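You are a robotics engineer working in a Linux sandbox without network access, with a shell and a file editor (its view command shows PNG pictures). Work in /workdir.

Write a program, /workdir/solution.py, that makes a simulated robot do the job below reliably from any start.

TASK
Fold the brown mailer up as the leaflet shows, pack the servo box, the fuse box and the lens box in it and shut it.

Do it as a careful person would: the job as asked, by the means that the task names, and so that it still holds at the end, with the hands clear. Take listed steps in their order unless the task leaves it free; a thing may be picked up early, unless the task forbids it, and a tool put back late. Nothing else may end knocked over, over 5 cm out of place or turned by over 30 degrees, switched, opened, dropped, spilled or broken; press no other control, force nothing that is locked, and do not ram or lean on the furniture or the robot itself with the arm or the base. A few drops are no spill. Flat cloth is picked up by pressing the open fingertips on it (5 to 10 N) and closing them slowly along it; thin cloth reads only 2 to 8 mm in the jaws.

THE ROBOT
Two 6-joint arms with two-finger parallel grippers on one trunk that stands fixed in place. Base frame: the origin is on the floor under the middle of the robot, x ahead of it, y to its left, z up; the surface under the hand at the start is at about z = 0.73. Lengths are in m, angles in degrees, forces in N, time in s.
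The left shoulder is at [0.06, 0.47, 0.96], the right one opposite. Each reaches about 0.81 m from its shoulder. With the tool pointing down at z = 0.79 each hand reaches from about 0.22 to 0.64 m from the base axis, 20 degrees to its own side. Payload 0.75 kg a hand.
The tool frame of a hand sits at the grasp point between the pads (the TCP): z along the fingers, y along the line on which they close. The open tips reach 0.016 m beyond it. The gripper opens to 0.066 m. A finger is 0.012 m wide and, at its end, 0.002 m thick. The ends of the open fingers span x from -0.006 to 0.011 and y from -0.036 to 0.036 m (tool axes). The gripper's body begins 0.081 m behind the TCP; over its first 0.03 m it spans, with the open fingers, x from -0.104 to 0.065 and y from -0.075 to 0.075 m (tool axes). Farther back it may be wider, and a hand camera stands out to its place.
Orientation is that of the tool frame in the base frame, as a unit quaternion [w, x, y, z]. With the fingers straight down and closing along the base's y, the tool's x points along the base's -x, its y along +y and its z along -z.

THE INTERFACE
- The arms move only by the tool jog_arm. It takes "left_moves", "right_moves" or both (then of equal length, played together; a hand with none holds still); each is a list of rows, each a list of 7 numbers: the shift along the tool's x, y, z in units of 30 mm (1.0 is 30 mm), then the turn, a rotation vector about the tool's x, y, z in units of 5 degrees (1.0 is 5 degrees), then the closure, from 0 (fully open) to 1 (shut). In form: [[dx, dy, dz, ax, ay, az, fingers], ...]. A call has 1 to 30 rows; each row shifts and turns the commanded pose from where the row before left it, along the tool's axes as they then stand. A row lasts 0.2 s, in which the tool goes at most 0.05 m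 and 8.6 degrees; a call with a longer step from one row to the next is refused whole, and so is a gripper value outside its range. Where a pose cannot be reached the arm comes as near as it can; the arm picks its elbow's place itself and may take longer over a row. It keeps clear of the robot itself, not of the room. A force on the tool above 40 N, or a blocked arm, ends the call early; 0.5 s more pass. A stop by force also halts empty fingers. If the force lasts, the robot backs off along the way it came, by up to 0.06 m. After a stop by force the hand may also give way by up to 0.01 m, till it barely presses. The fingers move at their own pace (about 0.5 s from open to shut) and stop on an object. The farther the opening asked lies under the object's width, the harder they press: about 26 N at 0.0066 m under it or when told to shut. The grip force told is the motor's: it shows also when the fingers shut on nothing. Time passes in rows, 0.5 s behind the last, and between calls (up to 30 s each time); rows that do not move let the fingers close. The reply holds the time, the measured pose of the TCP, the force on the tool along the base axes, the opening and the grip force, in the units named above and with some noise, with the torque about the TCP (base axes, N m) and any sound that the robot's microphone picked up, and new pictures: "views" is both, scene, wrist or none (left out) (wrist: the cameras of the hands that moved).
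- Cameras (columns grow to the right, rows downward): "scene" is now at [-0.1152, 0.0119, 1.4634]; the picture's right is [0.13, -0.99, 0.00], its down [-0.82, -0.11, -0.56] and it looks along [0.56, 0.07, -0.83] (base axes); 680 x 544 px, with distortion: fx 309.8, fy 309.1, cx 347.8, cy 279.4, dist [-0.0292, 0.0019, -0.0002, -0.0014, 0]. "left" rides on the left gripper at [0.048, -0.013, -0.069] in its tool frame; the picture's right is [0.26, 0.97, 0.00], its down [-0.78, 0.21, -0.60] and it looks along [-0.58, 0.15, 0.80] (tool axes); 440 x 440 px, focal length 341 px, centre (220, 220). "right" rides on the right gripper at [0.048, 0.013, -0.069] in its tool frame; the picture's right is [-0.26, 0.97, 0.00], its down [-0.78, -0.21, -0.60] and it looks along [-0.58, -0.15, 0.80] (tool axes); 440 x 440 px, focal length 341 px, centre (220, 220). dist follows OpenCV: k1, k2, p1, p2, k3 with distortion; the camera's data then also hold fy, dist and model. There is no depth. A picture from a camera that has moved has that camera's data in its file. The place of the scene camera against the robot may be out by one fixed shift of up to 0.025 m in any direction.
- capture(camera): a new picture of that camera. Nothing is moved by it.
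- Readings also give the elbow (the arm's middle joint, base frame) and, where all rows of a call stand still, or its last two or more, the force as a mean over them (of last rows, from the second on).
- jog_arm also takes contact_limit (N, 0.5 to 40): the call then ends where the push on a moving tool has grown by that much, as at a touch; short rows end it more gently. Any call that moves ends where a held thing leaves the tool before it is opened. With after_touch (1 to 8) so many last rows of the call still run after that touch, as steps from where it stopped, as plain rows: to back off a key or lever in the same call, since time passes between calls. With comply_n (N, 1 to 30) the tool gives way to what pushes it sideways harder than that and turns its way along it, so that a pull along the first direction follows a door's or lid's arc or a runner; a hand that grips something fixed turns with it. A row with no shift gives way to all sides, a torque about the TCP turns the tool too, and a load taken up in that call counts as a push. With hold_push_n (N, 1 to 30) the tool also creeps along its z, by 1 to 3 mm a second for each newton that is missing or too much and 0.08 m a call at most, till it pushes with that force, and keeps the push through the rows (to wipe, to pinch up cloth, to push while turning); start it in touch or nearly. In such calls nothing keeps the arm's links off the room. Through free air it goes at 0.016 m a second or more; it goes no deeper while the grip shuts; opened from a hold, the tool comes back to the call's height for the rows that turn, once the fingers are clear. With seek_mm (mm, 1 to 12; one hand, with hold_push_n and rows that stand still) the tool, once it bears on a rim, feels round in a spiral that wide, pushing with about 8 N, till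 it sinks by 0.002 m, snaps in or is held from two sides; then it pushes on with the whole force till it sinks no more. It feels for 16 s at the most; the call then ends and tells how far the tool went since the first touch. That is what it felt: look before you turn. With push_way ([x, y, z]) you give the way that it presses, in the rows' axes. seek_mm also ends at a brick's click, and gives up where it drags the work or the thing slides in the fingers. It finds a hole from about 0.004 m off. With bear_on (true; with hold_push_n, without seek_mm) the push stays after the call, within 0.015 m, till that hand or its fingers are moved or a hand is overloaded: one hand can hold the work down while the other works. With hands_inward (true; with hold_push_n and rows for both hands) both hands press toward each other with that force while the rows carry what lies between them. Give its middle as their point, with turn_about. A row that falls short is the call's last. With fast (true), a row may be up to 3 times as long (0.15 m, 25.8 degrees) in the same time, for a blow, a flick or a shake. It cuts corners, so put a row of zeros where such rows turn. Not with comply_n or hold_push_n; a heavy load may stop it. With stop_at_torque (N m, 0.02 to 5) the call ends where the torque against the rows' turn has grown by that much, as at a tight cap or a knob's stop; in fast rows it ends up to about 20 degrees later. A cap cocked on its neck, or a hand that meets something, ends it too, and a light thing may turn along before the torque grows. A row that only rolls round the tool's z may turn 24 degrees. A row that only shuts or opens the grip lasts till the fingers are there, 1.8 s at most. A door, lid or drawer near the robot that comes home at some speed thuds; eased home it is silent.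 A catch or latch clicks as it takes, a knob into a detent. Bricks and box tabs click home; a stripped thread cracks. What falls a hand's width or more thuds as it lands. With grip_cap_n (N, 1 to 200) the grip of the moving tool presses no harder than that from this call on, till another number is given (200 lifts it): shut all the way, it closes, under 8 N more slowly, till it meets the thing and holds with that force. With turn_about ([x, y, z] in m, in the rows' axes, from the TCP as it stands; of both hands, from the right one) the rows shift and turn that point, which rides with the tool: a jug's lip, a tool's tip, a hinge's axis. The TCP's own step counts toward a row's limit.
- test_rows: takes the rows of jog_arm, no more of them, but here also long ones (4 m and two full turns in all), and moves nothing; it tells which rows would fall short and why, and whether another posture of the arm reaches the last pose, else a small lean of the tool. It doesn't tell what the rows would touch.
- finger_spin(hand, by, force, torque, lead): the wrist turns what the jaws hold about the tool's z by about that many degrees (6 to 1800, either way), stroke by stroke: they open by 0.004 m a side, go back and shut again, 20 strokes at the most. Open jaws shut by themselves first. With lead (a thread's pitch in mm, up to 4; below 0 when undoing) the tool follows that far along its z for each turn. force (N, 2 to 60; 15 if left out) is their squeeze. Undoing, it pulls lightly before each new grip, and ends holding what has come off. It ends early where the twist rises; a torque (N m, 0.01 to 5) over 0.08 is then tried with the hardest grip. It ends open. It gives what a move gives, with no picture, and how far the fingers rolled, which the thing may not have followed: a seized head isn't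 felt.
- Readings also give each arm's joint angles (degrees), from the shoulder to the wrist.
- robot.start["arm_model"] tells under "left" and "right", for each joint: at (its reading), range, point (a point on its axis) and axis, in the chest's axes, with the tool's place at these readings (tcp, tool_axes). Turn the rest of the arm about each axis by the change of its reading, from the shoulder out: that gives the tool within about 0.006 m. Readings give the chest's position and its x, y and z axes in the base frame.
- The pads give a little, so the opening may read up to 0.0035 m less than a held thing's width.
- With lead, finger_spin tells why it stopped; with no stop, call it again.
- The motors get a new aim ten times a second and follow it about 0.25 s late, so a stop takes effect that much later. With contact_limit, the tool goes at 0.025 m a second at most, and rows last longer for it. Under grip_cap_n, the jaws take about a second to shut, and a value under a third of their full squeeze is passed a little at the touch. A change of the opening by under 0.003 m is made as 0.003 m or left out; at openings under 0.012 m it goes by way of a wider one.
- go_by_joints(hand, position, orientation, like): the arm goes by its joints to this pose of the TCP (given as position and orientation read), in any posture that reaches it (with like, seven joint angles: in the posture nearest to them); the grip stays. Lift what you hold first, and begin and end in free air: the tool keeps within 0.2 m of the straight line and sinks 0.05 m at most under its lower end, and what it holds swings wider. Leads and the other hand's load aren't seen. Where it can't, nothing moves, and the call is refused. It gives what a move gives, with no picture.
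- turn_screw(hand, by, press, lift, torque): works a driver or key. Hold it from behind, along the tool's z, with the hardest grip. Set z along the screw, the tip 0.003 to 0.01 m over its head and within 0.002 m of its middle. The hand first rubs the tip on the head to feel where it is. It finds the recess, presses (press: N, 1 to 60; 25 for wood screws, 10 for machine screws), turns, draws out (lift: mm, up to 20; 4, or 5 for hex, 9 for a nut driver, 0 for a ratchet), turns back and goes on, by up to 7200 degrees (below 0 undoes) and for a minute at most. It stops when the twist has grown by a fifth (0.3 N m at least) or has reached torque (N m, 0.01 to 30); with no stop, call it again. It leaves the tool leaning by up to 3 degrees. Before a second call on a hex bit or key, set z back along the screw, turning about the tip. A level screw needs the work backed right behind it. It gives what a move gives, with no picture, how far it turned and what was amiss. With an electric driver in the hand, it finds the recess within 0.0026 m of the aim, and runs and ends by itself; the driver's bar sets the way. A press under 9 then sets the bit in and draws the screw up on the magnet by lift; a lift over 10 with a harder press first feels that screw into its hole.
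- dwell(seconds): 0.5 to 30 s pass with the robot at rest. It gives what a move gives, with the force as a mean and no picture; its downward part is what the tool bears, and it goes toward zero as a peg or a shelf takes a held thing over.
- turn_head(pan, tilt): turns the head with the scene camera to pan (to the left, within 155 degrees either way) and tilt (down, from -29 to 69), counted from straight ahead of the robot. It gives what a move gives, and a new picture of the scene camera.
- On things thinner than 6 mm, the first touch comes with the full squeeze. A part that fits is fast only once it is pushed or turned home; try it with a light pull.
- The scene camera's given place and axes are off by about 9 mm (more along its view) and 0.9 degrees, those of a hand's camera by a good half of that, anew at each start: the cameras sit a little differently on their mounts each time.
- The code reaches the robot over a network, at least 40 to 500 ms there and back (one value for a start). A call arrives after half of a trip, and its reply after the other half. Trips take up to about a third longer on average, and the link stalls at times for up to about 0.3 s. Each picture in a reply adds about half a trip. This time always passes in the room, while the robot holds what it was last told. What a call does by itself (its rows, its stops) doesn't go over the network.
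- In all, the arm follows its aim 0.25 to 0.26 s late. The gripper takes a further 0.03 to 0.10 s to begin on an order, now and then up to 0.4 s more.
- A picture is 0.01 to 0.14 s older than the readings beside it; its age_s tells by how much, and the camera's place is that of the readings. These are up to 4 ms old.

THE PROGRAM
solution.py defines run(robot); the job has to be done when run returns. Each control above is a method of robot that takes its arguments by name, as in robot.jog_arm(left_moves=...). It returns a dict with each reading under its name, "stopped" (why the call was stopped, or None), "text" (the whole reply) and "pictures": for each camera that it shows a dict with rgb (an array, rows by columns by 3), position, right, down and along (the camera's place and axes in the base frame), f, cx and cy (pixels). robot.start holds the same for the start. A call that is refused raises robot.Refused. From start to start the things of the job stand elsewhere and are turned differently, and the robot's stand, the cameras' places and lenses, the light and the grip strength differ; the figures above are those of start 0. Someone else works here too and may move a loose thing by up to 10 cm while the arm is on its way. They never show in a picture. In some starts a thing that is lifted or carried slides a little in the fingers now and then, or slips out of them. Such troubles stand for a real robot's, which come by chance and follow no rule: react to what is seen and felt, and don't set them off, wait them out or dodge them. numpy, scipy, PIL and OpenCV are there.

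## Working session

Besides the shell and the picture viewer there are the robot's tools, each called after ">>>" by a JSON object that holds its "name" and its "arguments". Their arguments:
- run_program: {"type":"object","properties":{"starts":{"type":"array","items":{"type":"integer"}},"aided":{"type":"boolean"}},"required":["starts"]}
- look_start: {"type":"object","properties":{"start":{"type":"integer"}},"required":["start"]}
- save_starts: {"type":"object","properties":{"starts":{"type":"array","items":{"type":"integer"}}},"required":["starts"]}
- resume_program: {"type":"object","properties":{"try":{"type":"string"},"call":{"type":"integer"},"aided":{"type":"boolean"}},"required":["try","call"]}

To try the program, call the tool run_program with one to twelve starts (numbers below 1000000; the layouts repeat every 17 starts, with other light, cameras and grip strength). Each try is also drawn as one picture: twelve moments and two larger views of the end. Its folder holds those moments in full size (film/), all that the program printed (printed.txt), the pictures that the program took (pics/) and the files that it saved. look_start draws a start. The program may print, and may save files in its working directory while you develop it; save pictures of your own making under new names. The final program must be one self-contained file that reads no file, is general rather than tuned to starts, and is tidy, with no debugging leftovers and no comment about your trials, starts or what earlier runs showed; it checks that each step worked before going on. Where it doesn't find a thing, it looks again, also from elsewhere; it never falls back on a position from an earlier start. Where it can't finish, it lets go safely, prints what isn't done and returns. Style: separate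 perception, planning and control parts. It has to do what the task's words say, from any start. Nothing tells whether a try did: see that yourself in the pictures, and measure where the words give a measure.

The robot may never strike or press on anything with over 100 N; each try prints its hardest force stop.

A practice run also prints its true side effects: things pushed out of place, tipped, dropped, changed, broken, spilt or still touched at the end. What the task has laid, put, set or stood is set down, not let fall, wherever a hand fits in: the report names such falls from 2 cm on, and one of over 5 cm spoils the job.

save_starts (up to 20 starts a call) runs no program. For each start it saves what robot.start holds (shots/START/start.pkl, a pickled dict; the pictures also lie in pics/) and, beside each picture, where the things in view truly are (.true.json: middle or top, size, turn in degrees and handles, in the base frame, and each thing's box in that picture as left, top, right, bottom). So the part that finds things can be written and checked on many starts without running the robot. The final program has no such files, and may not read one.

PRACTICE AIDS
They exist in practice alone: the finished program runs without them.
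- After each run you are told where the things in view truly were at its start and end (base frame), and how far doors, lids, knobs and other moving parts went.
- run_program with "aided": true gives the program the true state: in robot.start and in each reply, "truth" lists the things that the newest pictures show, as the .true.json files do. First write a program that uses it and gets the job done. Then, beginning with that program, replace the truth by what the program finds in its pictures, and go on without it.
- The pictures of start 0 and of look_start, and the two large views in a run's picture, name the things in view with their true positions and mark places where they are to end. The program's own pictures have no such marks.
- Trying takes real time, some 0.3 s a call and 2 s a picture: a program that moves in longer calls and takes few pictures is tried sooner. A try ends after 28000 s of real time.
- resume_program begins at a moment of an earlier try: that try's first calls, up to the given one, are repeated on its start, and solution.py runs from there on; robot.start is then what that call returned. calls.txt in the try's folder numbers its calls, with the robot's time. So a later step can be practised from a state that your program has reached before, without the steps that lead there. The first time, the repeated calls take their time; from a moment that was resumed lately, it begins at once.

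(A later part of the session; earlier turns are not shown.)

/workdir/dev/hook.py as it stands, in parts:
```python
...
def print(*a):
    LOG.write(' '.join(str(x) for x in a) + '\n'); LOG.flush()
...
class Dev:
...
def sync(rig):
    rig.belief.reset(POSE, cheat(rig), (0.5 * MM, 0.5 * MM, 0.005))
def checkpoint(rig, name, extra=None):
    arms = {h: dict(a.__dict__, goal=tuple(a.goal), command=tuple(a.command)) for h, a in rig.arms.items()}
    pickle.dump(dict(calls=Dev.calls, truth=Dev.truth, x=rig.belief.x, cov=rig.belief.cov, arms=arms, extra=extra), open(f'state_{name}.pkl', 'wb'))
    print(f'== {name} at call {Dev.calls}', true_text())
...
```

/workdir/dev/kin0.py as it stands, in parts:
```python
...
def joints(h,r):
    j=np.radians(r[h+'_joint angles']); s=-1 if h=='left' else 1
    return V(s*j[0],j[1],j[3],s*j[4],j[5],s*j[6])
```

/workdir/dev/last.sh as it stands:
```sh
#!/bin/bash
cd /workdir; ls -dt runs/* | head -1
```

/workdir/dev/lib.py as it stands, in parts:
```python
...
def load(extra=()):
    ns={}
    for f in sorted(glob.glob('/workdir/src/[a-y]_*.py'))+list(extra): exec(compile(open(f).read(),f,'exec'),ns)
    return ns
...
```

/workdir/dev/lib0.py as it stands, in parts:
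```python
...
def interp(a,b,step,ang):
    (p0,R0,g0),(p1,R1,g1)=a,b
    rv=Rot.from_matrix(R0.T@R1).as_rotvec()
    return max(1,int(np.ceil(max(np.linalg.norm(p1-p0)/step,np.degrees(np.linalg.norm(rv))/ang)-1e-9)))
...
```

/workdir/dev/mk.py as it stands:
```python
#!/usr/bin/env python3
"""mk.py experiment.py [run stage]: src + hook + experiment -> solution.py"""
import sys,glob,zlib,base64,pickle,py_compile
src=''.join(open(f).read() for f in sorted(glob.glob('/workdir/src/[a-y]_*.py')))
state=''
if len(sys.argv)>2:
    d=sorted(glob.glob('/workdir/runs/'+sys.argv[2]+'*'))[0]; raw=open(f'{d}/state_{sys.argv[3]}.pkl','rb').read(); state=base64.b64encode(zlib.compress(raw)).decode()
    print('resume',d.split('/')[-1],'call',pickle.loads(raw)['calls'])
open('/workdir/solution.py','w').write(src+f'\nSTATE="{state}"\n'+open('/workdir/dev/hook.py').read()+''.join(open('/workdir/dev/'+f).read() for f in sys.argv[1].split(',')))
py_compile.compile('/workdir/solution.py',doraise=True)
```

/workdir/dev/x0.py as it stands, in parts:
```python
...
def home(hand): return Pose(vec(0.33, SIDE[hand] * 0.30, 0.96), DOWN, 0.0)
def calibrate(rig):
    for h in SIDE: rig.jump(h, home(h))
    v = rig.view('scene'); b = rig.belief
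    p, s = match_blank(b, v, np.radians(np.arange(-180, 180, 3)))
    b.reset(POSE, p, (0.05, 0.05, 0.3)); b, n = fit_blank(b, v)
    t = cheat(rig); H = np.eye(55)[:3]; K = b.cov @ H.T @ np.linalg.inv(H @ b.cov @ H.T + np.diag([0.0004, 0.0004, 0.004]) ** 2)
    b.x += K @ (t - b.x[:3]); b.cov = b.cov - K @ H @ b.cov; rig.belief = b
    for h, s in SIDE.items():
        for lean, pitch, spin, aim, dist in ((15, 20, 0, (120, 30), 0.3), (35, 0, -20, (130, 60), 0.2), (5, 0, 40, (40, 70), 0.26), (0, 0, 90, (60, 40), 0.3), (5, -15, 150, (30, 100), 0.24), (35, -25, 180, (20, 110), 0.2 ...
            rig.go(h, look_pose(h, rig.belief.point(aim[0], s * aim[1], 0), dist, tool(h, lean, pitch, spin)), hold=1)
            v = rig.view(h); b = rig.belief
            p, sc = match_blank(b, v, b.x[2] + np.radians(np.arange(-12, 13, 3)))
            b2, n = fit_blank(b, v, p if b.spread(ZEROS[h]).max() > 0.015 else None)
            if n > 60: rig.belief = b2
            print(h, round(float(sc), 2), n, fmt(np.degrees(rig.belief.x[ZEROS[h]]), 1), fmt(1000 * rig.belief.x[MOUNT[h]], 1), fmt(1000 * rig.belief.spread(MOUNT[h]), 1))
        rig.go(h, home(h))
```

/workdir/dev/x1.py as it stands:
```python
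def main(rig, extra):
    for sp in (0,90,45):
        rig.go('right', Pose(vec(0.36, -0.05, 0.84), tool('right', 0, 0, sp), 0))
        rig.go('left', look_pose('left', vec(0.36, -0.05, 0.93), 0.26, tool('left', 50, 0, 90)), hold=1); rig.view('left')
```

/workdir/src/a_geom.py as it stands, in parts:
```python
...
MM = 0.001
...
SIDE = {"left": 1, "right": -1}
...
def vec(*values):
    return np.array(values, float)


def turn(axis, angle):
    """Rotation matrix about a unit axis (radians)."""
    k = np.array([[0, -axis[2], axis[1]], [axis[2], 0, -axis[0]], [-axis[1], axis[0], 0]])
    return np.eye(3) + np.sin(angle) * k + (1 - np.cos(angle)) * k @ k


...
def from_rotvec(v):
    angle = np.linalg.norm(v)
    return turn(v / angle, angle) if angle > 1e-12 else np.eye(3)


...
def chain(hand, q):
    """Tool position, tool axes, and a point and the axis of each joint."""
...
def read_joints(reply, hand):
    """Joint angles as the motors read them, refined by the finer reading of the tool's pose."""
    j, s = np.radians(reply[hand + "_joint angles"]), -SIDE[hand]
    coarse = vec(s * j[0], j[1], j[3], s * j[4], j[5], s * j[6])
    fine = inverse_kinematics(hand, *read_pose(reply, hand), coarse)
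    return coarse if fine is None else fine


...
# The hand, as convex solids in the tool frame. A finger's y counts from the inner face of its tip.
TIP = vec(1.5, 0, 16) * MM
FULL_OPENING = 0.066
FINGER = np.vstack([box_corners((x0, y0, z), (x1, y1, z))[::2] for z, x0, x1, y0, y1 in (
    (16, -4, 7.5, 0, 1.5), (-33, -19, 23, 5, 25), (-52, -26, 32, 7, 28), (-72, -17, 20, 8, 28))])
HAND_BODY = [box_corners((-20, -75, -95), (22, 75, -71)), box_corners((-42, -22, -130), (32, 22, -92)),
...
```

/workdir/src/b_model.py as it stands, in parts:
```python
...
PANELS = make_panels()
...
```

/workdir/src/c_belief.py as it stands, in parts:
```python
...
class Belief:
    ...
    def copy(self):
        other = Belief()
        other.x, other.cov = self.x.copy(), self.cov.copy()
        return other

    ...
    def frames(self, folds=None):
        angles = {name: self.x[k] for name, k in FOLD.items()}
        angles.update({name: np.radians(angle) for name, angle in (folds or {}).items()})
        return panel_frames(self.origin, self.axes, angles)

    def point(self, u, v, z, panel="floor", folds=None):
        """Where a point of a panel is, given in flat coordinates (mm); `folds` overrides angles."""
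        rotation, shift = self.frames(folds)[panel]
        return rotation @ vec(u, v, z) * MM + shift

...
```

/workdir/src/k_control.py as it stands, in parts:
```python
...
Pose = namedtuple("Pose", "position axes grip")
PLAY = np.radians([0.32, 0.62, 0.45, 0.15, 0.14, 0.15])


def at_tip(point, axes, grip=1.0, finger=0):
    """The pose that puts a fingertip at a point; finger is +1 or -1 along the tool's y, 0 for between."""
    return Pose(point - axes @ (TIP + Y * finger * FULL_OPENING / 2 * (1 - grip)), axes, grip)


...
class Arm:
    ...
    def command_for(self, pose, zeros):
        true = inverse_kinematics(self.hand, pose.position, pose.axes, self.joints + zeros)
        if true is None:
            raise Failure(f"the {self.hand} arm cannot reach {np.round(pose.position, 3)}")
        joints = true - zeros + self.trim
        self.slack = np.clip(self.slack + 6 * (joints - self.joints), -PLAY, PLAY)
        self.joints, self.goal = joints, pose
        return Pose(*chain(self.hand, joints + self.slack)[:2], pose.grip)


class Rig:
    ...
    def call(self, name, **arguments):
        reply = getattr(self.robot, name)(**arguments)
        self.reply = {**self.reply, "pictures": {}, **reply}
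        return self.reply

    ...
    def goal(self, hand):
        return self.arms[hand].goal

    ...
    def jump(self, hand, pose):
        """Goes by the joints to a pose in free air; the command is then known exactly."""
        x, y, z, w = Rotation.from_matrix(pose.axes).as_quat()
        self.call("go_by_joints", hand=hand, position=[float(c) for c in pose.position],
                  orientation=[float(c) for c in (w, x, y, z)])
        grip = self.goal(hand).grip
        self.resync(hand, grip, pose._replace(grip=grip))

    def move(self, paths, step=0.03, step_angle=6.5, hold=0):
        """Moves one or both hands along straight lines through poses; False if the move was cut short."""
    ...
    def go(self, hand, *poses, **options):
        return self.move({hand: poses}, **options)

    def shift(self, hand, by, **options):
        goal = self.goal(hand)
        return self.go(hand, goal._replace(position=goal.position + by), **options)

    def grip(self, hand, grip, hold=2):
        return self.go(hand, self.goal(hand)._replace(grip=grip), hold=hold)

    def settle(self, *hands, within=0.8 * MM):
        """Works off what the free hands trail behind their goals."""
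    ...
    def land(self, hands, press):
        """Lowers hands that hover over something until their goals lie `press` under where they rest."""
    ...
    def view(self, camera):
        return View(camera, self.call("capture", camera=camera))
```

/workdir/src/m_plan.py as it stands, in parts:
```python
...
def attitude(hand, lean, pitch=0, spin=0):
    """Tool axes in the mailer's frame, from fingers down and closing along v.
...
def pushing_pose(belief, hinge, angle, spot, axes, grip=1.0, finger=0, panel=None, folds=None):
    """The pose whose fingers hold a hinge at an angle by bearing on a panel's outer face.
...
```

```bash
cd /workdir; python3 - <<'E'
s=open('dev/x0.py').read()
s=s.replace("(5, -15, 150, (30, 100), 0.24), (35, -25, 180, (20, 110), 0.2), (0, -20, 100, (140, 90), 0.18), (-10, 10, 50, (60, 120), 0.18))","(5, -15, 150, (30, 100), 0.24), (0, -20, 100, (140, 90), 0.18))")
s+='''
def T(t): Dev.tag = t
def ready(rig, hand, axes, grip):
    return Pose(rig.belief.point(-10, SIDE[hand] * 230, 190), axes, grip)
def approach(rig, hand, pose, back=0.06):
    up = pose._replace(position=pose.position - back * pose.axes[:, 2] + Z * 0.02)
    rig.go(hand, ready(rig, hand, pose.axes, pose.grip), up, pose); rig.settle(hand)
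def retire(rig, hand, back=0.06):
    pose = rig.goal(hand); up = pose._replace(position=pose.position - back * pose.axes[:, 2] + Z * 0.02)
    rig.go(hand, pose._replace(position=pose.position + Z * 0.01), up, ready(rig, hand, pose.axes, pose.grip))
def anchor(rig, hand, u, v, lean, pitch, spin, press=5 * MM):
    b = rig.belief; T('anchor')
    approach(rig, hand, at_tip(b.point(u, SIDE[hand] * v, 7), b.axes @ attitude(hand, lean, pitch, spin)))
    rig.land([hand], press); sync(rig)
def drag(rig, x, y, yaw=0):
    b = rig.belief; T('drag')
    for h, s in SIDE.items(): approach(rig, h, at_tip(b.point(86, s * 70, 7), attitude(h, 30, 5, 0)))
    rig.land(list(SIDE), 4 * MM)
    start = b.x[:3].copy(); end = vec(x, y, np.radians(yaw)); paths = {}
    for h, s in SIDE.items():
        g = rig.goal(h); loc = vec(86, s * 70, 0) * MM
        at = lambda p: vec(*p[:2], 0) + turn(Z, p[2]) @ loc
        paths[h] = [g._replace(position=g.position + at(start + (end - start) * t) - at(start)) for t in np.linspace(0.2, 1, 5)]
    rig.move(paths, step=0.008)
    for h in SIDE: retire(rig, h)
    rig.view('scene'); sync(rig)
def pry_pose(b, hinge, panel, spot, angle, axes, grip, finger, overlap, squeeze):
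    R, t = b.frames({hinge: angle})[panel]; out = R @ PANELS[hinge].outward
    face = axes @ vec(0, -finger * 0.105, 0.995)
    edge = R @ vec(*spot, 0.5) * MM + t
    down = face if face @ R[:, 2] < 0 else -out
    return at_tip(edge + overlap * MM * down - squeeze * MM * out, axes, grip, finger)
def pry(rig, hand, hinge, panel, spot, finger, att, table):
    """table rows: angle, tilt, overlap, squeeze"""
    b = rig.belief; T('pry'); out = b.axes @ PANELS[hinge].outward
    axes = b.axes @ att(table[0][1])
    approach(rig, hand, at_tip(b.point(*spot, 4) + 5 * MM * out, axes, 0.0, finger))
    rig.land([hand], 2.5 * MM)
    g = 8.0 / 33; rig.grip(hand, g); sync(rig)
    table = np.array(table, float)
    for a0, a1 in zip(table[:-1, 0], table[1:, 0]):
        path = []
        for a in np.linspace(a0, a1, int(abs(a1 - a0) / 4) + 2)[1:]:
            tilt, o, c = [np.interp(a, table[:, 0], table[:, k]) for k in (1, 2, 3)]
            path.append(pry_pose(b, hinge, panel, spot, a, b.axes @ att(tilt), g, finger, o, c))
        T(f'pry{a1:.0f}'); rig.go(hand, *path, step=0.005)
    return g
'''
open('dev/x0.py','w').write(s)
open('dev/x1.py','w').write('''def main(rig, extra):
    sync(rig)
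    drag(rig, 0.30, 0.035); checkpoint(rig, 'A')
    anchor(rig, 'left', 180, 40, 35, 0, 0)
    g = pry(rig, 'right', 'right wing', 'right wing', (184, -132.4), -1, lambda t: attitude('right', t, 0, 0), [(0, 8, 4, 3), (12, 14, 3, 3), (25, 35, 2, 3), (38, 50, 4, 1), (40, 52, 22, 0)])
    retire(rig, 'left'); rig.view('scene'); sync(rig); checkpoint(rig, 'W')
    anchor(rig, 'left', -30, 45, 5, 0, 170)
    b = rig.belief
    for angles in ((8, 16, 24, 32), (40, 50, 60), (70, 80, 92), (80, 65, 50, 40)):
        T(f'back{angles[-1]}')
        rig.go('right', *[pushing_pose(b, 'back', a, (184, -110), b.axes @ attitude('right', 52, 0, 0.9 * a), g, -1, 'right wing', {'lid': min(a, 10), 'right wing': 33}) for a in angles], step=0.012)
    rig.shift('right', -0.06 * rig.goal('right').axes[:, 2]); rig.view('scene'); checkpoint(rig, 'B1')
''')
E
dev/mk.py x0.py,x1.py 016 cal
```

```text
resume 016_start4 call 37
```

>>> {"name": "resume_program", "arguments": {"try": "016_start4", "call": 37, "aided": true}}

```text
start 4: the program ran to its end; ended at 119 s after 42 calls; force stops 0; side effects: mailer is still touched; picture: runs/018_start4/film.png
truly, at the start (base frame, m): brown mailer middle [0.306, 0.06, 0.731], turned -89.0 degrees; servo box middle [0.438, -0.231, 0.739], turned -18.0 degrees; brown mailer inside top [0.31, 0.06, 0.733], turned -89.0 degrees; fuse box middle [0.296, 0.344, 0.739], turned -11.0 degrees; lens box middle [0.403, 0.298, 0.739], turned 87.0 degrees; brown mailer right outer wall middle [0.307, -0.063, 0.731], turned to -0.0 degrees (shut 90.0, open 0.0); brown mailer right wall top middle [0.307, -0.096, 0.731], turned to 0.0 degrees (shut 90.0, open 0.0); brown mailer right back ear middle [0.392, -0.054, 0.731],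 turned to 0.0 degrees (shut 90.0, open 0.0); brown mailer right inner wall middle [0.308, -0.129, 0.731], turned to 0.0 degrees (shut 90.0, open 0.0); brown mailer left back ear middle [0.39, 0.175, 0.731], turned to 0.0 degrees (shut 90.0, open 0.0); brown mailer right front ear middle [0.222, -0.056, 0.731], turned to -0.0 degrees (shut 90.0, open 0.0); brown mailer left inner wall middle [0.304, 0.248, 0.731], turned to 0.0 degrees (shut 90.0, open 0.0); brown mailer left wall top middle [0.305, 0.215, 0.731], turned to 0.0 degrees (shut 90.0, open 0.0); brown mailer right lid wing middle [0.478, -0.043, 0.731], turned to 0.0 degrees (shut 90.0, open 0.0); brown mailer back wall middle [0.392, 0.06, 0.731], turned to -0.0 degrees (shut 90.0, open 0.0); brown mailer left outer wall middle [0.305, 0.183, 0.731], turned to -0.0 degrees (shut 90.0, open 0.0)
truly, at the end (base frame, m): brown mailer middle [0.315, 0.035, 0.731], turned -93.0 degrees; servo box middle [0.438, -0.231, 0.739], turned -18.0 degrees; brown mailer inside top [0.319, 0.035, 0.733], turned -93.0 degrees; fuse box middle [0.296, 0.344, 0.739], turned -11.0 degrees; lens box middle [0.403, 0.298, 0.739], turned 87.0 degrees; brown mailer front wall middle [0.23, 0.039, 0.732], turned to 0.1 degrees (shut 90.0, open 0.0); brown mailer left outer wall middle [0.322, 0.158, 0.732], turned to 0.0 degrees (shut 90.0, open 0.0); brown mailer left front ear middle [0.237, 0.154, 0.732], turned to 0.1 degrees (shut 90.0, open 0.0); brown mailer left wall top middle [0.324, 0.191, 0.732], turned to -0.0 degrees (shut 90.0, open 0.0); brown mailer back wall middle [0.402, 0.031, 0.732], turned to -0.0 degrees (shut 90.0, open 0.0); brown mailer left back ear middle [0.406, 0.145, 0.732], turned to 0.2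 degrees (shut 90.0, open 0.0); brown mailer left inner wall middle [0.325, 0.223, 0.732], turned to -0.0 degrees (shut 90.0, open 0.0); brown mailer right front ear middle [0.225, -0.075, 0.732], turned to 0.2 degrees (shut 90.0, open 0.0); brown mailer right back ear middle [0.394, -0.084, 0.732], turned to 0.4 degrees (shut 90.0, open 0.0); brown mailer right outer wall middle [0.309, -0.088, 0.732], turned to 0.1 degrees (shut 90.0, open 0.0); brown mailer right lid wing middle [0.481, -0.077, 0.732], turned to 1.2 degrees (shut 90.0, open 0.0)
truly, parts that move: brown mailer right outer wall turns from 90 (shut) to 0 (open) degrees: -0 at the start, -0 to 0.1 on the way, 0.1 at the end; brown mailer right wall top turns from 90 (shut) to 0 (open) degrees: 0 at the start, 0 to 0 on the way, -0 at the end; brown mailer right back ear turns from 90 (shut) to 0 (open) degrees: 0 at the start, 0 to 0.4 on the way, 0.4 at the end; brown mailer right inner wall turns from 90 (shut) to 0 (open) degrees: 0 at the start, 0 to 0 on the way, -0 at the end; brown mailer left back ear turns from 90 (shut) to 0 (open) degrees: 0 at the start, 0 to 0.2 on the way, 0.2 at the end; brown mailer right front ear turns from 90 (shut) to 0 (open) degrees: -0 at the start, -0 to 0.2 on the way, 0.2 at the end; brown mailer left inner wall turns from 90 (shut) to 0 (open) degrees: 0 at the start, 0 to 0 on the way, -0 at the end; brown mailer left wall top turns from 90 (shut) to 0 (open) degrees: 0 at the start, 0 to 0 on the way, -0 at the end
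```

```bash
cd /workdir; cut -c1-200 $(dev/last.sh)/log.txt
```

```text
#38 drag l:84,73,5 e-2,3,-2 F-6,7,13 w0 M308,57,731,0,t0 
#39 drag l:86,70,5 e-0,0,-2 F-4,3,3 w0 M310,55,731,0,t0 
#40 drag l:86,71,5 e-0,0,-2 F4,-2,-3 w0 M310,55,731,0,t0 
#41 drag l:85,71,5 e-1,0,-2 F4,-3,-3 w0 M309,55,732,0,t0 
#42 drag r:90,-74,5 e4,-4,-3 F-6,-7,9 w0 M312,58,732,1,t0 
#43 drag r:90,-73,4 e4,-3,-3 F1,-2,1 w0 M312,60,732,1,t0 
#44 drag r:85,-69,5 e-1,1,-2 F4,4,-3 w0 M311,61,732,0,t0 
#45 drag r:81,-69,5 e-5,1,-2 F6,7,-3 w0 M310,60,731,0,t0 
#46 drag l:86,70,5 e-0,-0,3 F-10,10,15 w0 r:83,-68,4 e-3,2,4 F-6,-6,10 w0 M310,60,732,0,t0 
#47 drag l:86,70,5 e-0,-0,4 F-9,8,15 w0 M310,60,732,0,t0 
#48 drag l:90,48,5 e9,5,5 F-3,7,12 w0 r:77,-93,4 e-2,3,4 F5,7,0 w0 M311,44,732,-3,t0 
#49 drag l:-13,223,176 e-0,1,-1 F6,-2,-0 w0 M311,43,732,-3,t0 
#50 drag r:-16,-225,174 e-3,-3,-3 F4,4,-2 w0 M310,41,732,-3,t0 
#51 drag M310,41,732,-3,t0  scene
== A at call 51 M310,41,732,-3,t0 
#52 anchor l:177,40,5 e-2,0,-2 F-9,5,6 w0 M311,40,732,-3,t0 
#53 anchor l:179,39,5 e-1,-1,-2 F-5,3,2 w0 M312,39,731,-3,t0 
#54 anchor l:179,39,5 e-1,-1,-2 F8,-6,-3 w0 M312,40,732,-3,t0 
#55 anchor l:180,43,5 e0,3,-2 F1,-1,-4 w0 M312,40,732,-3,t0 
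#56 anchor l:182,41,5 e2,1,5 F-9,5,7 w0 M313,39,732,-3,t0 
#57 pry r:181,-106,7 e-3,-1,-2 F-5,-5,3 w66 M313,39,732,-3,t0 
#58 pry r:183,-105,6 e-1,0,-3 F-10,-7,2 w66 M313,39,732,-3,t0 
#59 pry r:183,-105,6 e-1,0,-3 F10,9,-3 w66 M313,39,732,-3,t0 
#60 pry r:181,-106,6 e-3,-1,-3 F8,8,-3 w66 M313,39,732,-3,t0 
#61 pry r:183,-106,6 e-1,-1,3 F-12,-9,8 w66 M313,39,732,-3,t0 
#62 pry r:184,-107,5 e0,-2,2 F-3,-4,6 w50 M314,38,732,-3,t0 
#63 pry12 r:183,-107,8 e-1,-3,-5 F10,8,-5 w50 M314,38,732,-3,t0 rw=1
#64 pry25 r:183,-106,31 e-1,-3,-3 F8,6,-5 w50 M314,38,732,-3,t0 rw=1
#65 pry38 r:183,-104,47 e-1,-1,-1 F2,1,1 w50 M314,38,732,-3,t0 rw=1
#66 pry40 r:184,-90,41 e0,-1,2 F-6,-5,3 w50 M314,38,732,-3,t0 rw=1
#67 pry40 l:-10,222,179 e1,2,2 F5,-2,-1 w0 M314,38,732,-3,t0 rw=1
#68 pry40 M314,38,732,-3,t0 rw=1 scene
== W at call 68 M314,38,732,-3,t0 rw=1
#69 anchor l:-20,154,137 e16,108,130 F-4,4,0 w0 M314,38,732,-3,t0 rw=1
#70 anchor l:-29,47,9 e1,2,2 F-3,6,2 w0 M314,38,732,-3,t0 rw=1
#71 anchor l:-31,45,7 e-1,0,-0 F-3,6,2 w0 M314,38,732,-3,t0 rw=1
#72 anchor l:-30,44,5 e0,-1,3 F-5,8,9 w0 M314,37,731,-3,t0 rw=1
#73 anchor l:-29,43,5 e0,-2,6 F-6,9,15 w0 M315,37,731,-3,t0 rw=1
#74 back32 r:136,-96,105 e-1,-3,-1 F6,5,-3 w50 M315,36,731,-3,t0 rw=1
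#75 back60 r:75,-100,134 e-1,-3,1 F6,4,-3 w50 M315,36,731,-3,t0 
#76 back92 r:2,-107,130 e-0,-3,2 F5,3,-3 w50 M315,36,731,-3,t0 
#77 back40 r:119,-96,119 e-2,-1,3 F-5,-3,3 w50 M315,35,731,-3,t0 rw=1
#78 back40 r:120,-143,154 e-0,-2,1 F5,4,-4 w50 M315,35,731,-3,t0 rw=1
#79 back40 M315,35,731,-3,t0 rw=1 scene
== B1 at call 79 M315,35,731,-3,t0 rw=1
```

```bash
cd /workdir; cat > dev/x2.py <<'E'
def main(rig, extra):
    Dev.verbose = False; rng = np.random.default_rng(1); out = []
    for h in SIDE: rig.jump(h, home(h))
    PLAY[:] = 0
    for c, lean in (((0.36, 0.12, 0.83), 20), ((0.44, 0.2, 0.83), 0), ((0.3, 0.28, 0.86), 40)):
        base = {h: Pose(vec(c[0], SIDE[h] * c[1], c[2]), attitude(h, lean), 0.0) for h in SIDE}
        rig.move({h: [base[h]] for h in SIDE}); off = np.zeros(3); ro = np.zeros(3)
        for k in range(40):
            size = rng.choice([0.002, 0.005, 0.012, 0.03]); d = rng.normal(size=3); d *= size / np.linalg.norm(d)
            if np.abs(off + d).max() > 0.03: d = -d
            off = off + d; ro = 0.9 * ro + rng.normal(size=3) * size; step = rng.choice([0.004, 0.012, 0.03])
            rig.move({h: [Pose(base[h].position + off, from_rotvec(ro) @ base[h].axes, 0.0)] for h in SIDE}, step=step)
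            r1 = {h: read_joints(rig.reply, h) for h in SIDE}
            if k % 8 == 7: rig.call('dwell', seconds=2)
            out.append((size, step, {h: (rig.arms[h].joints.copy(), r1[h], read_joints(rig.reply, h)) for h in SIDE}))
    pickle.dump(out, open('id.pkl', 'wb'))
E
dev/mk.py x0.py,x2.py
```

```text
(no output)
```

>>> {"name": "run_program", "arguments": {"starts": [4,9]}}

```text
start 4: the program ran to its end; ended at 172 s after 140 calls; force stops 0; side effects: none; picture: runs/019_start4/film.png
truly, at the start (base frame, m): brown mailer middle [0.306, 0.06, 0.731], turned -89.0 degrees; servo box middle [0.438, -0.231, 0.739], turned -18.0 degrees; brown mailer inside top [0.31, 0.06, 0.733], turned -89.0 degrees; fuse box middle [0.296, 0.344, 0.739], turned -11.0 degrees; lens box middle [0.403, 0.298, 0.739], turned 87.0 degrees; brown mailer right outer wall middle [0.307, -0.063, 0.731], turned to -0.0 degrees (shut 90.0, open 0.0); brown mailer right wall top middle [0.307, -0.096, 0.731], turned to 0.0 degrees (shut 90.0, open 0.0); brown mailer right back ear middle [0.392, -0.054, 0.731], turned to 0.0 degrees (shut 90.0, open 0.0); brown mailer right inner wall middle [0.308, -0.129, 0.731], turned to 0.0 degrees (shut 90.0, open 0.0); brown mailer left back ear middle [0.39, 0.175, 0.731], turned to 0.0 degrees (shut 90.0, open 0.0); brown mailer right front ear middle [0.222, -0.056, 0.731], turned to -0.0 degrees (shut 90.0, open 0.0); brown mailer left inner wall middle [0.304, 0.248, 0.731], turned to 0.0 degrees (shut 90.0, open 0.0); brown mailer left wall top middle [0.305, 0.215, 0.731], turned to 0.0 degrees (shut 90.0, open 0.0); brown mailer right lid wing middle [0.478, -0.043, 0.731], turned to 0.0 degrees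 (shut 90.0, open 0.0); brown mailer back wall middle [0.392, 0.06, 0.731], turned to -0.0 degrees (shut 90.0, open 0.0); brown mailer left outer wall middle [0.305, 0.183, 0.731], turned to -0.0 degrees (shut 90.0, open 0.0)
truly, at the end (base frame, m): brown mailer middle [0.306, 0.06, 0.731], turned -89.0 degrees; servo box middle [0.438, -0.231, 0.739], turned -18.0 degrees; brown mailer inside top [0.31, 0.06, 0.733], turned -89.0 degrees; fuse box middle [0.296, 0.344, 0.739], turned -11.0 degrees; lens box middle [0.403, 0.298, 0.739], turned 87.0 degrees; brown mailer left inner wall middle [0.304, 0.248, 0.731], turned to 0.0 degrees (shut 90.0, open 0.0); brown mailer left wall top middle [0.305, 0.215, 0.731], turned to 0.0 degrees (shut 90.0, open 0.0); brown mailer left outer wall middle [0.305, 0.183, 0.731], turned to -0.0 degrees (shut 90.0, open 0.0); brown mailer left front ear middle [0.22, 0.174, 0.731], turned to -0.0 degrees (shut 90.0, open 0.0); brown mailer left back ear middle [0.39, 0.175, 0.731], turned to 0.0 degrees (shut 90.0, open 0.0); brown mailer right inner wall middle [0.308, -0.129, 0.731], turned to 0.0 degrees (shut 90.0, open 0.0); measuring glass middle [0.405, 0.43, 0.763], turned -70.0 degrees; brown mailer right wall top middle [0.307, -0.096, 0.731], turned to 0.0 degrees (shut 90.0, open 0.0); hopper cover middle [0.3, 0.495, 0.742], turned -90.0 degrees; brown mailer front wall middle [0.22, 0.059, 0.731], turned to 0.0 degrees (shut 90.0, open 0.0); brown mailer left lid wing middle [0.476, 0.165, 0.731], turned to 0.0 degrees (shut 90.0, open 0.0)
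truly, parts that move: brown mailer right outer wall turns from 90 (shut) to 0 (open) degrees: -0 at the start, -0 to -0 on the way, -0 at the end; brown mailer right wall top turns from 90 (shut) to 0 (open) degrees: 0 at the start, 0 to 0 on the way, 0 at the end; brown mailer right back ear turns from 90 (shut) to 0 (open) degrees: 0 at the start, 0 to 0 on the way, 0 at the end; brown mailer right inner wall turns from 90 (shut) to 0 (open) degrees: 0 at the start, 0 to 0 on the way, 0 at the end; brown mailer left back ear turns from 90 (shut) to 0 (open) degrees: 0 at the start, 0 to 0 on the way, 0 at the end; brown mailer right front ear turns from 90 (shut) to 0 (open) degrees: -0 at the start, -0 to -0 on the way, -0 at the end; brown mailer left inner wall turns from 90 (shut) to 0 (open) degrees: 0 at the start, 0 to 0 on the way, 0 at the end; brown mailer left wall top turns from 90 (shut) to 0 (open) degrees: 0 at the start, 0 to 0 on the way, 0 at the end

start 9: the program ran to its end; ended at 180 s after 140 calls; force stops 0; side effects: none; picture: runs/019_start9/film.png
truly, at the start (base frame, m): brown mailer middle [0.279, 0.081, 0.731], turned -121.0 degrees; servo box middle [0.36, -0.196, 0.739], turned -162.0 degrees; brown mailer inside top [0.283, 0.078, 0.733], turned -121.0 degrees; fuse box middle [0.517, 0.248, 0.739], turned -29.0 degrees; lens box middle [0.258, 0.316, 0.739], turned -136.0 degrees; brown mailer right lid wing middle [0.371, -0.097, 0.731], turned to 0.0 degrees (shut 90.0, open 0.0); brown mailer right back ear middle [0.291, -0.062, 0.731], turned to 0.0 degrees (shut 90.0, open 0.0); brown mailer lid middle [0.425, -0.008, 0.731], turned to -0.0 degrees (shut 90.0, open 0.0); brown mailer back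 wall middle [0.353, 0.036, 0.731], turned to -0.0 degrees (shut 90.0, open 0.0); brown mailer right outer wall middle [0.215, -0.024, 0.731], turned to -0.0 degrees (shut 90.0, open 0.0); brown mailer right wall top middle [0.198, -0.052, 0.731], turned to 0.0 degrees (shut 90.0, open 0.0); brown mailer tuck flap middle [0.493, -0.051, 0.731], turned to -0.0 degrees (shut 90.0, open 0.0); brown mailer right inner wall middle [0.181, -0.08, 0.731], turned to 0.0 degrees (shut 90.0, open 0.0); measuring glass middle [0.355, 0.43, 0.763], turned -70.0 degrees; brown mailer left lid wing middle [0.479, 0.079, 0.731], turned to 0.0 degrees (shut 90.0, open 0.0); brown mailer left back ear middle [0.411, 0.134, 0.731], turned to 0.0 degrees (shut 90.0, open 0.0)
truly, at the end (base frame, m): brown mailer middle [0.279, 0.081, 0.731], turned -121.0 degrees; servo box middle [0.36, -0.196, 0.739], turned -162.0 degrees; brown mailer inside top [0.283, 0.078, 0.733], turned -121.0 degrees; fuse box middle [0.517, 0.248, 0.739], turned -29.0 degrees; lens box middle [0.258, 0.316, 0.739], turned -136.0 degrees; brown mailer left front ear middle [0.267, 0.223, 0.731], turned to -0.0 degrees (shut 90.0, open 0.0); brown mailer left wall top middle [0.361, 0.213, 0.731], turned to 0.0 degrees (shut 90.0, open 0.0); brown mailer left inner wall middle [0.378, 0.241, 0.731], turned to 0.0 degrees (shut 90.0, open 0.0); brown mailer left outer wall middle [0.344, 0.185, 0.731], turned to -0.0 degrees (shut 90.0, open 0.0); measuring glass middle [0.355, 0.43, 0.763], turned -70.0 degrees; brown mailer front wall middle [0.206, 0.125, 0.731], turned to 0.0 degrees (shut 90.0, open 0.0); brown mailer left back ear middle [0.411, 0.134, 0.731], turned to 0.0 degrees (shut 90.0, open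 0.0); brown mailer right lid wing middle [0.371, -0.097, 0.731], turned to 0.0 degrees (shut 90.0, open 0.0); hopper cover middle [0.25, 0.495, 0.742], turned -90.0 degrees; brown mailer right back ear middle [0.291, -0.062, 0.731], turned to 0.0 degrees (shut 90.0, open 0.0); brown mailer right inner wall middle [0.181, -0.08, 0.731], turned to 0.0 degrees (shut 90.0, open 0.0)
truly, parts that move: brown mailer right lid wing turns from 90 (shut) to 0 (open) degrees: 0 at the start, 0 to 0 on the way, 0 at the end; brown mailer right back ear turns from 90 (shut) to 0 (open) degrees: 0 at the start, 0 to 0 on the way, 0 at the end; brown mailer lid turns from 90 (shut) to 0 (open) degrees: -0 at the start, -0 to -0 on the way, -0 at the end; brown mailer back wall turns from 90 (shut) to 0 (open) degrees: -0 at the start, -0 to -0 on the way, -0 at the end; brown mailer right outer wall turns from 90 (shut) to 0 (open) degrees: -0 at the start, -0 to -0 on the way, -0 at the end; brown mailer right wall top turns from 90 (shut) to 0 (open) degrees: 0 at the start, 0 to 0 on the way, 0 at the end; brown mailer tuck flap turns from 90 (shut) to 0 (open) degrees: -0 at the start, -0 to -0 on the way, -0 at the end; brown mailer right inner wall turns from 90 (shut) to 0 (open) degrees: 0 at the start, 0 to 0 on the way, 0 at the end
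```

```bash
cd /workdir; cat > /tmp/a.py <<'E'
import sys; sys.path.insert(0,'/workdir/dev')
from lib import *
from scipy.optimize import least_squares
np.set_printoptions(precision=2)
panels=[]
for run in(4,9):
  D=pickle.load(open(f'runs/019_start{run}/id.pkl','rb'))
  for h in SIDE:
    C=np.degrees([d[2][h][0] for d in D]); R=np.degrees([d[2][h][1] for d in D]); R2=np.degrees([d[2][h][2] for d in D])
    print(run,h,'creep',np.abs(R2-R).max(0))
    o=[]
    for j in range(6):
        k=np.array([i for i in range(1,120) if i%40]); g=np.eye(3)[k//40]
        def res(p): return R[k,j]-np.clip(R2[k-1,j],C[k,j]+g@p[1:4]-p[0],C[k,j]+g@p[1:4]+p[0])
        s=least_squares(res,[0.3,0,0,0],loss='soft_l1',f_scale=0.05); o.append(f'{s.x[0]:.2f} {s.x[1:]} r{np.sqrt(np.mean(s.fun**2)):.2f}')
        if run==4 and h=='right' and j<4: panels.append((C[k,j]-R2[k-1,j],C[k,j]-R[k,j],[d[1] for d in D][1:]))
    print('   ',' | '.join(o))
im=np.full((330,1280,3),255,'u1')
for n,(x,y,_) in enumerate(panels):
    cx=160+320*n; cv2.line(im,(cx-150,165),(cx+150,165),(200,200,200)); cv2.line(im,(cx,0),(cx,330),(200,200,200))
    for i,(a,b) in enumerate(zip(x,y)): cv2.circle(im,(int(cx+np.clip(a,-3,3)*50),int(165-b*150)),2,[(255,0,0),(0,150,0),(0,0,255)][i//39],-1)
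cv2.imwrite('/tmp/m.png',im)
E
python3 /tmp/a.py
```

```text
4 left creep [0.07 0.17 0.29 0.43 0.28 0.33]
    0.29 [-0.02 -0.05  0.  ] r0.09 | 0.58 [0.98 1.17 0.71] r0.11 | 0.46 [0.48 0.47 0.39] r0.16 | 0.20 [ 0.18  0.08 -0.09] r0.24 | 0.14 [-0.06 -0.05 -0.17] r0.20 | 0.28 [-0.11 -0.15  0.41] r0.33
4 right creep [0.19 0.22 0.24 0.61 0.15 0.55]
    0.37 [-0.02 -0.09 -0.1 ] r0.09 | 0.62 [0.98 1.15 0.69] r0.15 | 0.41 [0.46 0.48 0.23] r0.14 | 0.25 [-0.03  0.09 -0.29] r0.21 | 0.15 [ 0.01  0.06 -0.01] r0.18 | 0.35 [-0.03 -0.13  0.01] r0.25
9 left creep [0.08 0.15 0.27 0.19 0.16 0.22]
    0.29 [-0.05 -0.07 -0.03] r0.10 | 0.63 [1.01 1.23 0.74] r0.15 | 0.54 [0.57 0.4  0.4 ] r0.15 | 0.16 [ 0.1   0.06 -0.04] r0.26 | 0.16 [-0.02  0.   -0.23] r0.18 | 0.33 [-0.06 -0.06  0.24] r0.32
9 right creep [0.1  0.1  0.28 0.55 0.26 0.26]
    0.30 [-0.05 -0.12 -0.09] r0.10 | 0.60 [1.02 1.22 0.67] r0.15 | 0.50 [0.38 0.3  0.25] r0.15 | 0.18 [ 0.06  0.15 -0.09] r0.23 | 0.15 [ 0.18  0.11 -0.02] r0.18 | 0.30 [-0.03 -0.15 -0.19] r0.29
```

View /tmp/m.png

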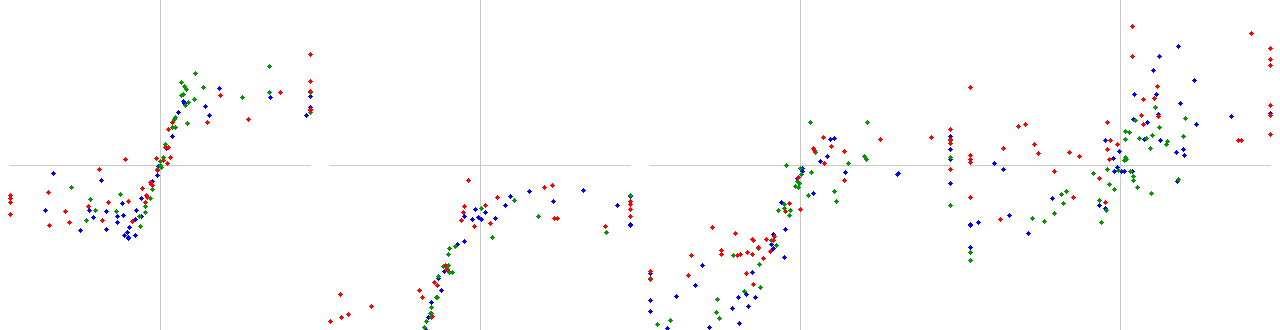

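```bash
cd /workdir; cat > /tmp/a.py <<'E'
import sys; sys.path.insert(0,'/workdir/dev')
from lib import *
from scipy.optimize import least_squares
np.set_printoptions(precision=2)
def levers(h,q):
    p,R,o,a=chain(h,q); out=a[1]; f=lambda j,c: a[j]@np.cross(c-o[j],-Z)
    hand=p-0.12*R[:,2]
    return [[0,0],[f(1,o[2]),f(1,hand)],[f(2,o[3]),f(2,hand)],[0,f(3,hand)],[0,f(4,hand)],[0,0]]
C=[];R=[];P=[];L=[]
for run in(4,9):
  D=pickle.load(open(f'runs/019_start{run}/id.pkl','rb'))
  for h in SIDE:
    for i in range(1,120):
        C.append(D[i][2][h][0]); R.append(D[i][2][h][1]); P.append(D[i-1][2][h][2]); L.append(levers(h,R[-1]))
# calibration run: large moves
for run in ('016_start4',):
  prev={}
  for e in pickle.load(open(f'runs/{run}/log.pkl','rb')):
    for h,(j,sl,tr) in e['arms'].items():
        q=read_joints(e['reply'],h)
        if h in prev and e['n'] not in(14,31) and e['n']<14 or 19<e['n']<31 and h in prev:
            for _ in range(5): C.append(j+sl); R.append(q); P.append(prev[h]); L.append(levers(h,q))
        prev[h]=q
C,R,P,L=np.degrees(C),np.degrees(R),np.degrees(P),np.array(L)
for j in range(6):
  for use in([1,0,0],[1,1,0],[1,1,1]):
    def res(p):
        sag=L[:,j]@(p[1:3]*[use[1],1]); pl=p[0]+use[2]*p[3]*abs(sag); return R[:,j]-np.clip(P[:,j],C[:,j]+sag-pl,C[:,j]+sag+pl)
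    s=least_squares(res,[0.3,0,0,0],loss='soft_l1',f_scale=0.05); print(j,s.x,np.sqrt(np.mean(s.fun**2)).round(3),np.sqrt(np.mean(s.fun[476:]**2)).round(3),end=' | ')
  print()
E
python3 /tmp/a.py
```

```text
0 [0.3 0.  0.  0. ] 0.133 0.146 | 0 [0.3 0.  0.  0. ] 0.133 0.146 | 0 [0.3 0.  0.  0. ] 0.133 0.146 | 
1 [0.62 0.26 2.49 0.  ] 0.225 0.449 | 1 [ 0.62 -0.03  2.51  0.  ] 0.225 0.449 | 1 [ 0.18 -0.25  2.64  0.46] 0.214 0.448 | 
2 [0.47 1.17 1.77 0.  ] 0.179 0.177 | 2 [ 0.47 -2.29  3.95  0.  ] 0.179 0.189 | 2 [ 0.3  -3.31  4.91  0.44] 0.177 0.196 | 
3 [0.15 0.   2.73 0.  ] 0.256 0.214 | 3 [0.15 0.   2.73 0.  ] 0.256 0.214 | 3 [ 0.15 -2.5   2.82  0.23] 0.255 0.21 | 
4 [0.16 0.   3.57 0.  ] 0.197 0.204 | 4 [0.16 0.   3.57 0.  ] 0.197 0.204 | 4 [  0.15 -16.27   3.57   0.18] 0.198 0.206 | 
5 [0.29 0.   0.   0.  ] 0.321 0.245 | 5 [0.29 0.   0.   0.  ] 0.321 0.245 | 5 [0.29 0.   0.   0.  ] 0.321 0.245 | 
```

```bash
cd /workdir; python3 - <<'E'
s=open('src/k_control.py').read()
s=s.replace('''PLAY = np.radians([0.32, 0.62, 0.45, 0.15, 0.14, 0.15])
''','''SAG_PER_METRE = np.radians([0, 2.65, 2.9, 2.7, 3.6, 0])
UNLOADED_PLAY = np.radians([0.3, 0.17, 0.27, 0.13, 0.13, 0.2])
''')
s=s.replace('''        self.slack = np.clip(self.slack + 6 * (joints - self.joints), -PLAY, PLAY)
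        self.joints, self.goal = joints, pose
        return Pose(*chain(self.hand, joints + self.slack)[:2], pose.grip)
''','''        tool, axes, pivots, directions = chain(self.hand, joints)
        sag = SAG_PER_METRE * (directions * np.cross(tool - 0.12 * axes[:, 2] - pivots, -Z)).sum(1)
        play = UNLOADED_PLAY + 0.42 * np.abs(sag)
        self.slack = np.clip(self.slack + 6 * (joints - self.joints), -play, play)
        self.joints, self.goal = joints, pose
        return Pose(*chain(self.hand, joints + self.slack - sag)[:2], pose.grip)
''')
open('src/k_control.py','w').write(s)
s=open('src/a_geom.py').read().replace("TIP = vec(1.5, 0, 16)","TIP = vec(1.5, 0, 17)").replace("(16, -4, 7.5, 0, 1.5)","(17, -4, 7.5, 0, 1.5)")
open('src/a_geom.py','w').write(s)
s=open('dev/x0.py').read()
s=s.replace("b.point(u, SIDE[hand] * v, 7)","b.point(u, SIDE[hand] * v, 9)").replace("b.point(86, s * 70, 7)","b.point(86, s * 70, 9)")
s=s.replace("b.point(*spot, 4) + 5 * MM * out","b.point(*spot, 6) + 6 * MM * out").replace("g = 8.0 / 33;","g = 14.0 / 33;")
s=s.replace('''    rig.move(paths, step=0.008)
''','''    rig.move(paths, step=0.008)
    want = {h: paths[h][-1].position for h in SIDE}
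    for _ in range(2):
        rig.move({h: [rig.goal(h)._replace(position=rig.goal(h).position + (want[h] - rig.pose(h).position) * (1, 1, 0))] for h in SIDE}, step=0.004)
''').replace("rig.land(list(SIDE), 4 * MM)","rig.land(list(SIDE), 3 * MM)")
s=s.replace("rig.grip(hand, g); sync(rig)","rig.grip(hand, g); b = b.copy()")
open('dev/x0.py','w').write(s)
s=open('dev/x1.py').read().replace("[(0, 8, 4, 3), (12, 14, 3, 3), (25, 35, 2, 3), (38, 50, 4, 1), (40, 52, 22, 0)]","[(0, 8, 3, 8), (6, 10, 3, 7), (12, 14, 3, 7), (25, 35, 2, 6), (38, 50, 4, 3), (40, 52, 22, 0)]")
s=s.replace("    sync(rig)\n    drag","    calibrate(rig); sync(rig); checkpoint(rig,'cal')\n    drag")
open('dev/x1.py','w').write(s)
E
dev/mk.py x0.py,x1.py
```

```text
(no output)
```

>>> {"name": "run_program", "arguments": {"starts": [4], "aided": true}}

```text
start 4: the program ran to its end; ended at 114 s after 77 calls; force stops 0; side effects: mailer is still touched; picture: runs/020_start4/film.png
truly, at the start (base frame, m): brown mailer middle [0.306, 0.06, 0.731], turned -89.0 degrees; servo box middle [0.438, -0.231, 0.739], turned -18.0 degrees; brown mailer inside top [0.31, 0.06, 0.733], turned -89.0 degrees; fuse box middle [0.296, 0.344, 0.739], turned -11.0 degrees; lens box middle [0.403, 0.298, 0.739], turned 87.0 degrees; brown mailer right outer wall middle [0.307, -0.063, 0.731], turned to -0.0 degrees (shut 90.0, open 0.0); brown mailer right wall top middle [0.307, -0.096, 0.731], turned to 0.0 degrees (shut 90.0, open 0.0); brown mailer right back ear middle [0.392, -0.054, 0.731], turned to 0.0 degrees (shut 90.0, open 0.0); brown mailer right inner wall middle [0.308, -0.129, 0.731], turned to 0.0 degrees (shut 90.0, open 0.0); brown mailer left back ear middle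 [0.39, 0.175, 0.731], turned to 0.0 degrees (shut 90.0, open 0.0); brown mailer right front ear middle [0.222, -0.056, 0.731], turned to -0.0 degrees (shut 90.0, open 0.0); brown mailer left inner wall middle [0.304, 0.248, 0.731], turned to 0.0 degrees (shut 90.0, open 0.0); brown mailer left wall top middle [0.305, 0.215, 0.731], turned to 0.0 degrees (shut 90.0, open 0.0); brown mailer right lid wing middle [0.478, -0.043, 0.731], turned to 0.0 degrees (shut 90.0, open 0.0); brown mailer back wall middle [0.392, 0.06, 0.731], turned to -0.0 degrees (shut 90.0, open 0.0); brown mailer left outer wall middle [0.305, 0.183, 0.731], turned to -0.0 degrees (shut 90.0, open 0.0)
truly, at the end (base frame, m): brown mailer middle [0.307, 0.058, 0.731], turned -89.0 degrees; servo box middle [0.438, -0.231, 0.739], turned -18.0 degrees; brown mailer inside top [0.311, 0.058, 0.733], turned -89.0 degrees; fuse box middle [0.296, 0.344, 0.739], turned -11.0 degrees; lens box middle [0.403, 0.298, 0.739], turned 87.0 degrees; brown mailer front wall middle [0.221, 0.057, 0.732], turned to 0.0 degrees (shut 90.0, open 0.0); brown mailer left outer wall middle [0.305, 0.181, 0.731], turned to 0.0 degrees (shut 90.0, open 0.0); brown mailer left front ear middle [0.221, 0.172, 0.732], turned to 0.0 degrees (shut 90.0, open 0.0); brown mailer left wall top middle [0.305, 0.214, 0.732], turned to -0.0 degrees (shut 90.0, open 0.0); brown mailer back wall middle [0.393, 0.059, 0.732], turned to 0.0 degrees (shut 90.0, open 0.0); brown mailer left back ear middle [0.39, 0.174, 0.732], turned to 0.0 degrees (shut 90.0, open 0.0); brown mailer left inner wall middle [0.305, 0.246, 0.732], turned to -0.0 degrees (shut 90.0, open 0.0); brown mailer right back ear middle [0.392, -0.056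, 0.732], turned to 0.0 degrees (shut 90.0, open 0.0); brown mailer right front ear middle [0.223, -0.057, 0.732], turned to 0.0 degrees (shut 90.0, open 0.0); brown mailer right lid wing middle [0.479, -0.044, 0.732], turned to 0.0 degrees (shut 90.0, open 0.0); brown mailer right outer wall middle [0.308, -0.065, 0.732], turned to 0.0 degrees (shut 90.0, open 0.0)
truly, parts that move: brown mailer right outer wall turns from 90 (shut) to 0 (open) degrees: -0 at the start, -0 to -0 on the way, 0 at the end; brown mailer right wall top turns from 90 (shut) to 0 (open) degrees: 0 at the start, 0 to 0 on the way, -0 at the end; brown mailer right back ear turns from 90 (shut) to 0 (open) degrees: 0 at the start, 0 to 0 on the way, 0 at the end; brown mailer right inner wall turns from 90 (shut) to 0 (open) degrees: 0 at the start, 0 to 0 on the way, -0 at the end; brown mailer left back ear turns from 90 (shut) to 0 (open) degrees: 0 at the start, 0 to 0 on the way, 0 at the end; brown mailer right front ear turns from 90 (shut) to 0 (open) degrees: -0 at the start, -0 to -0 on the way, 0 at the end; brown mailer left inner wall turns from 90 (shut) to 0 (open) degrees: 0 at the start, 0 to 0 on the way, -0 at the end; brown mailer left wall top turns from 90 (shut) to 0 (open) degrees: 0 at the start, 0 to 0 on the way, -0 at the end
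```

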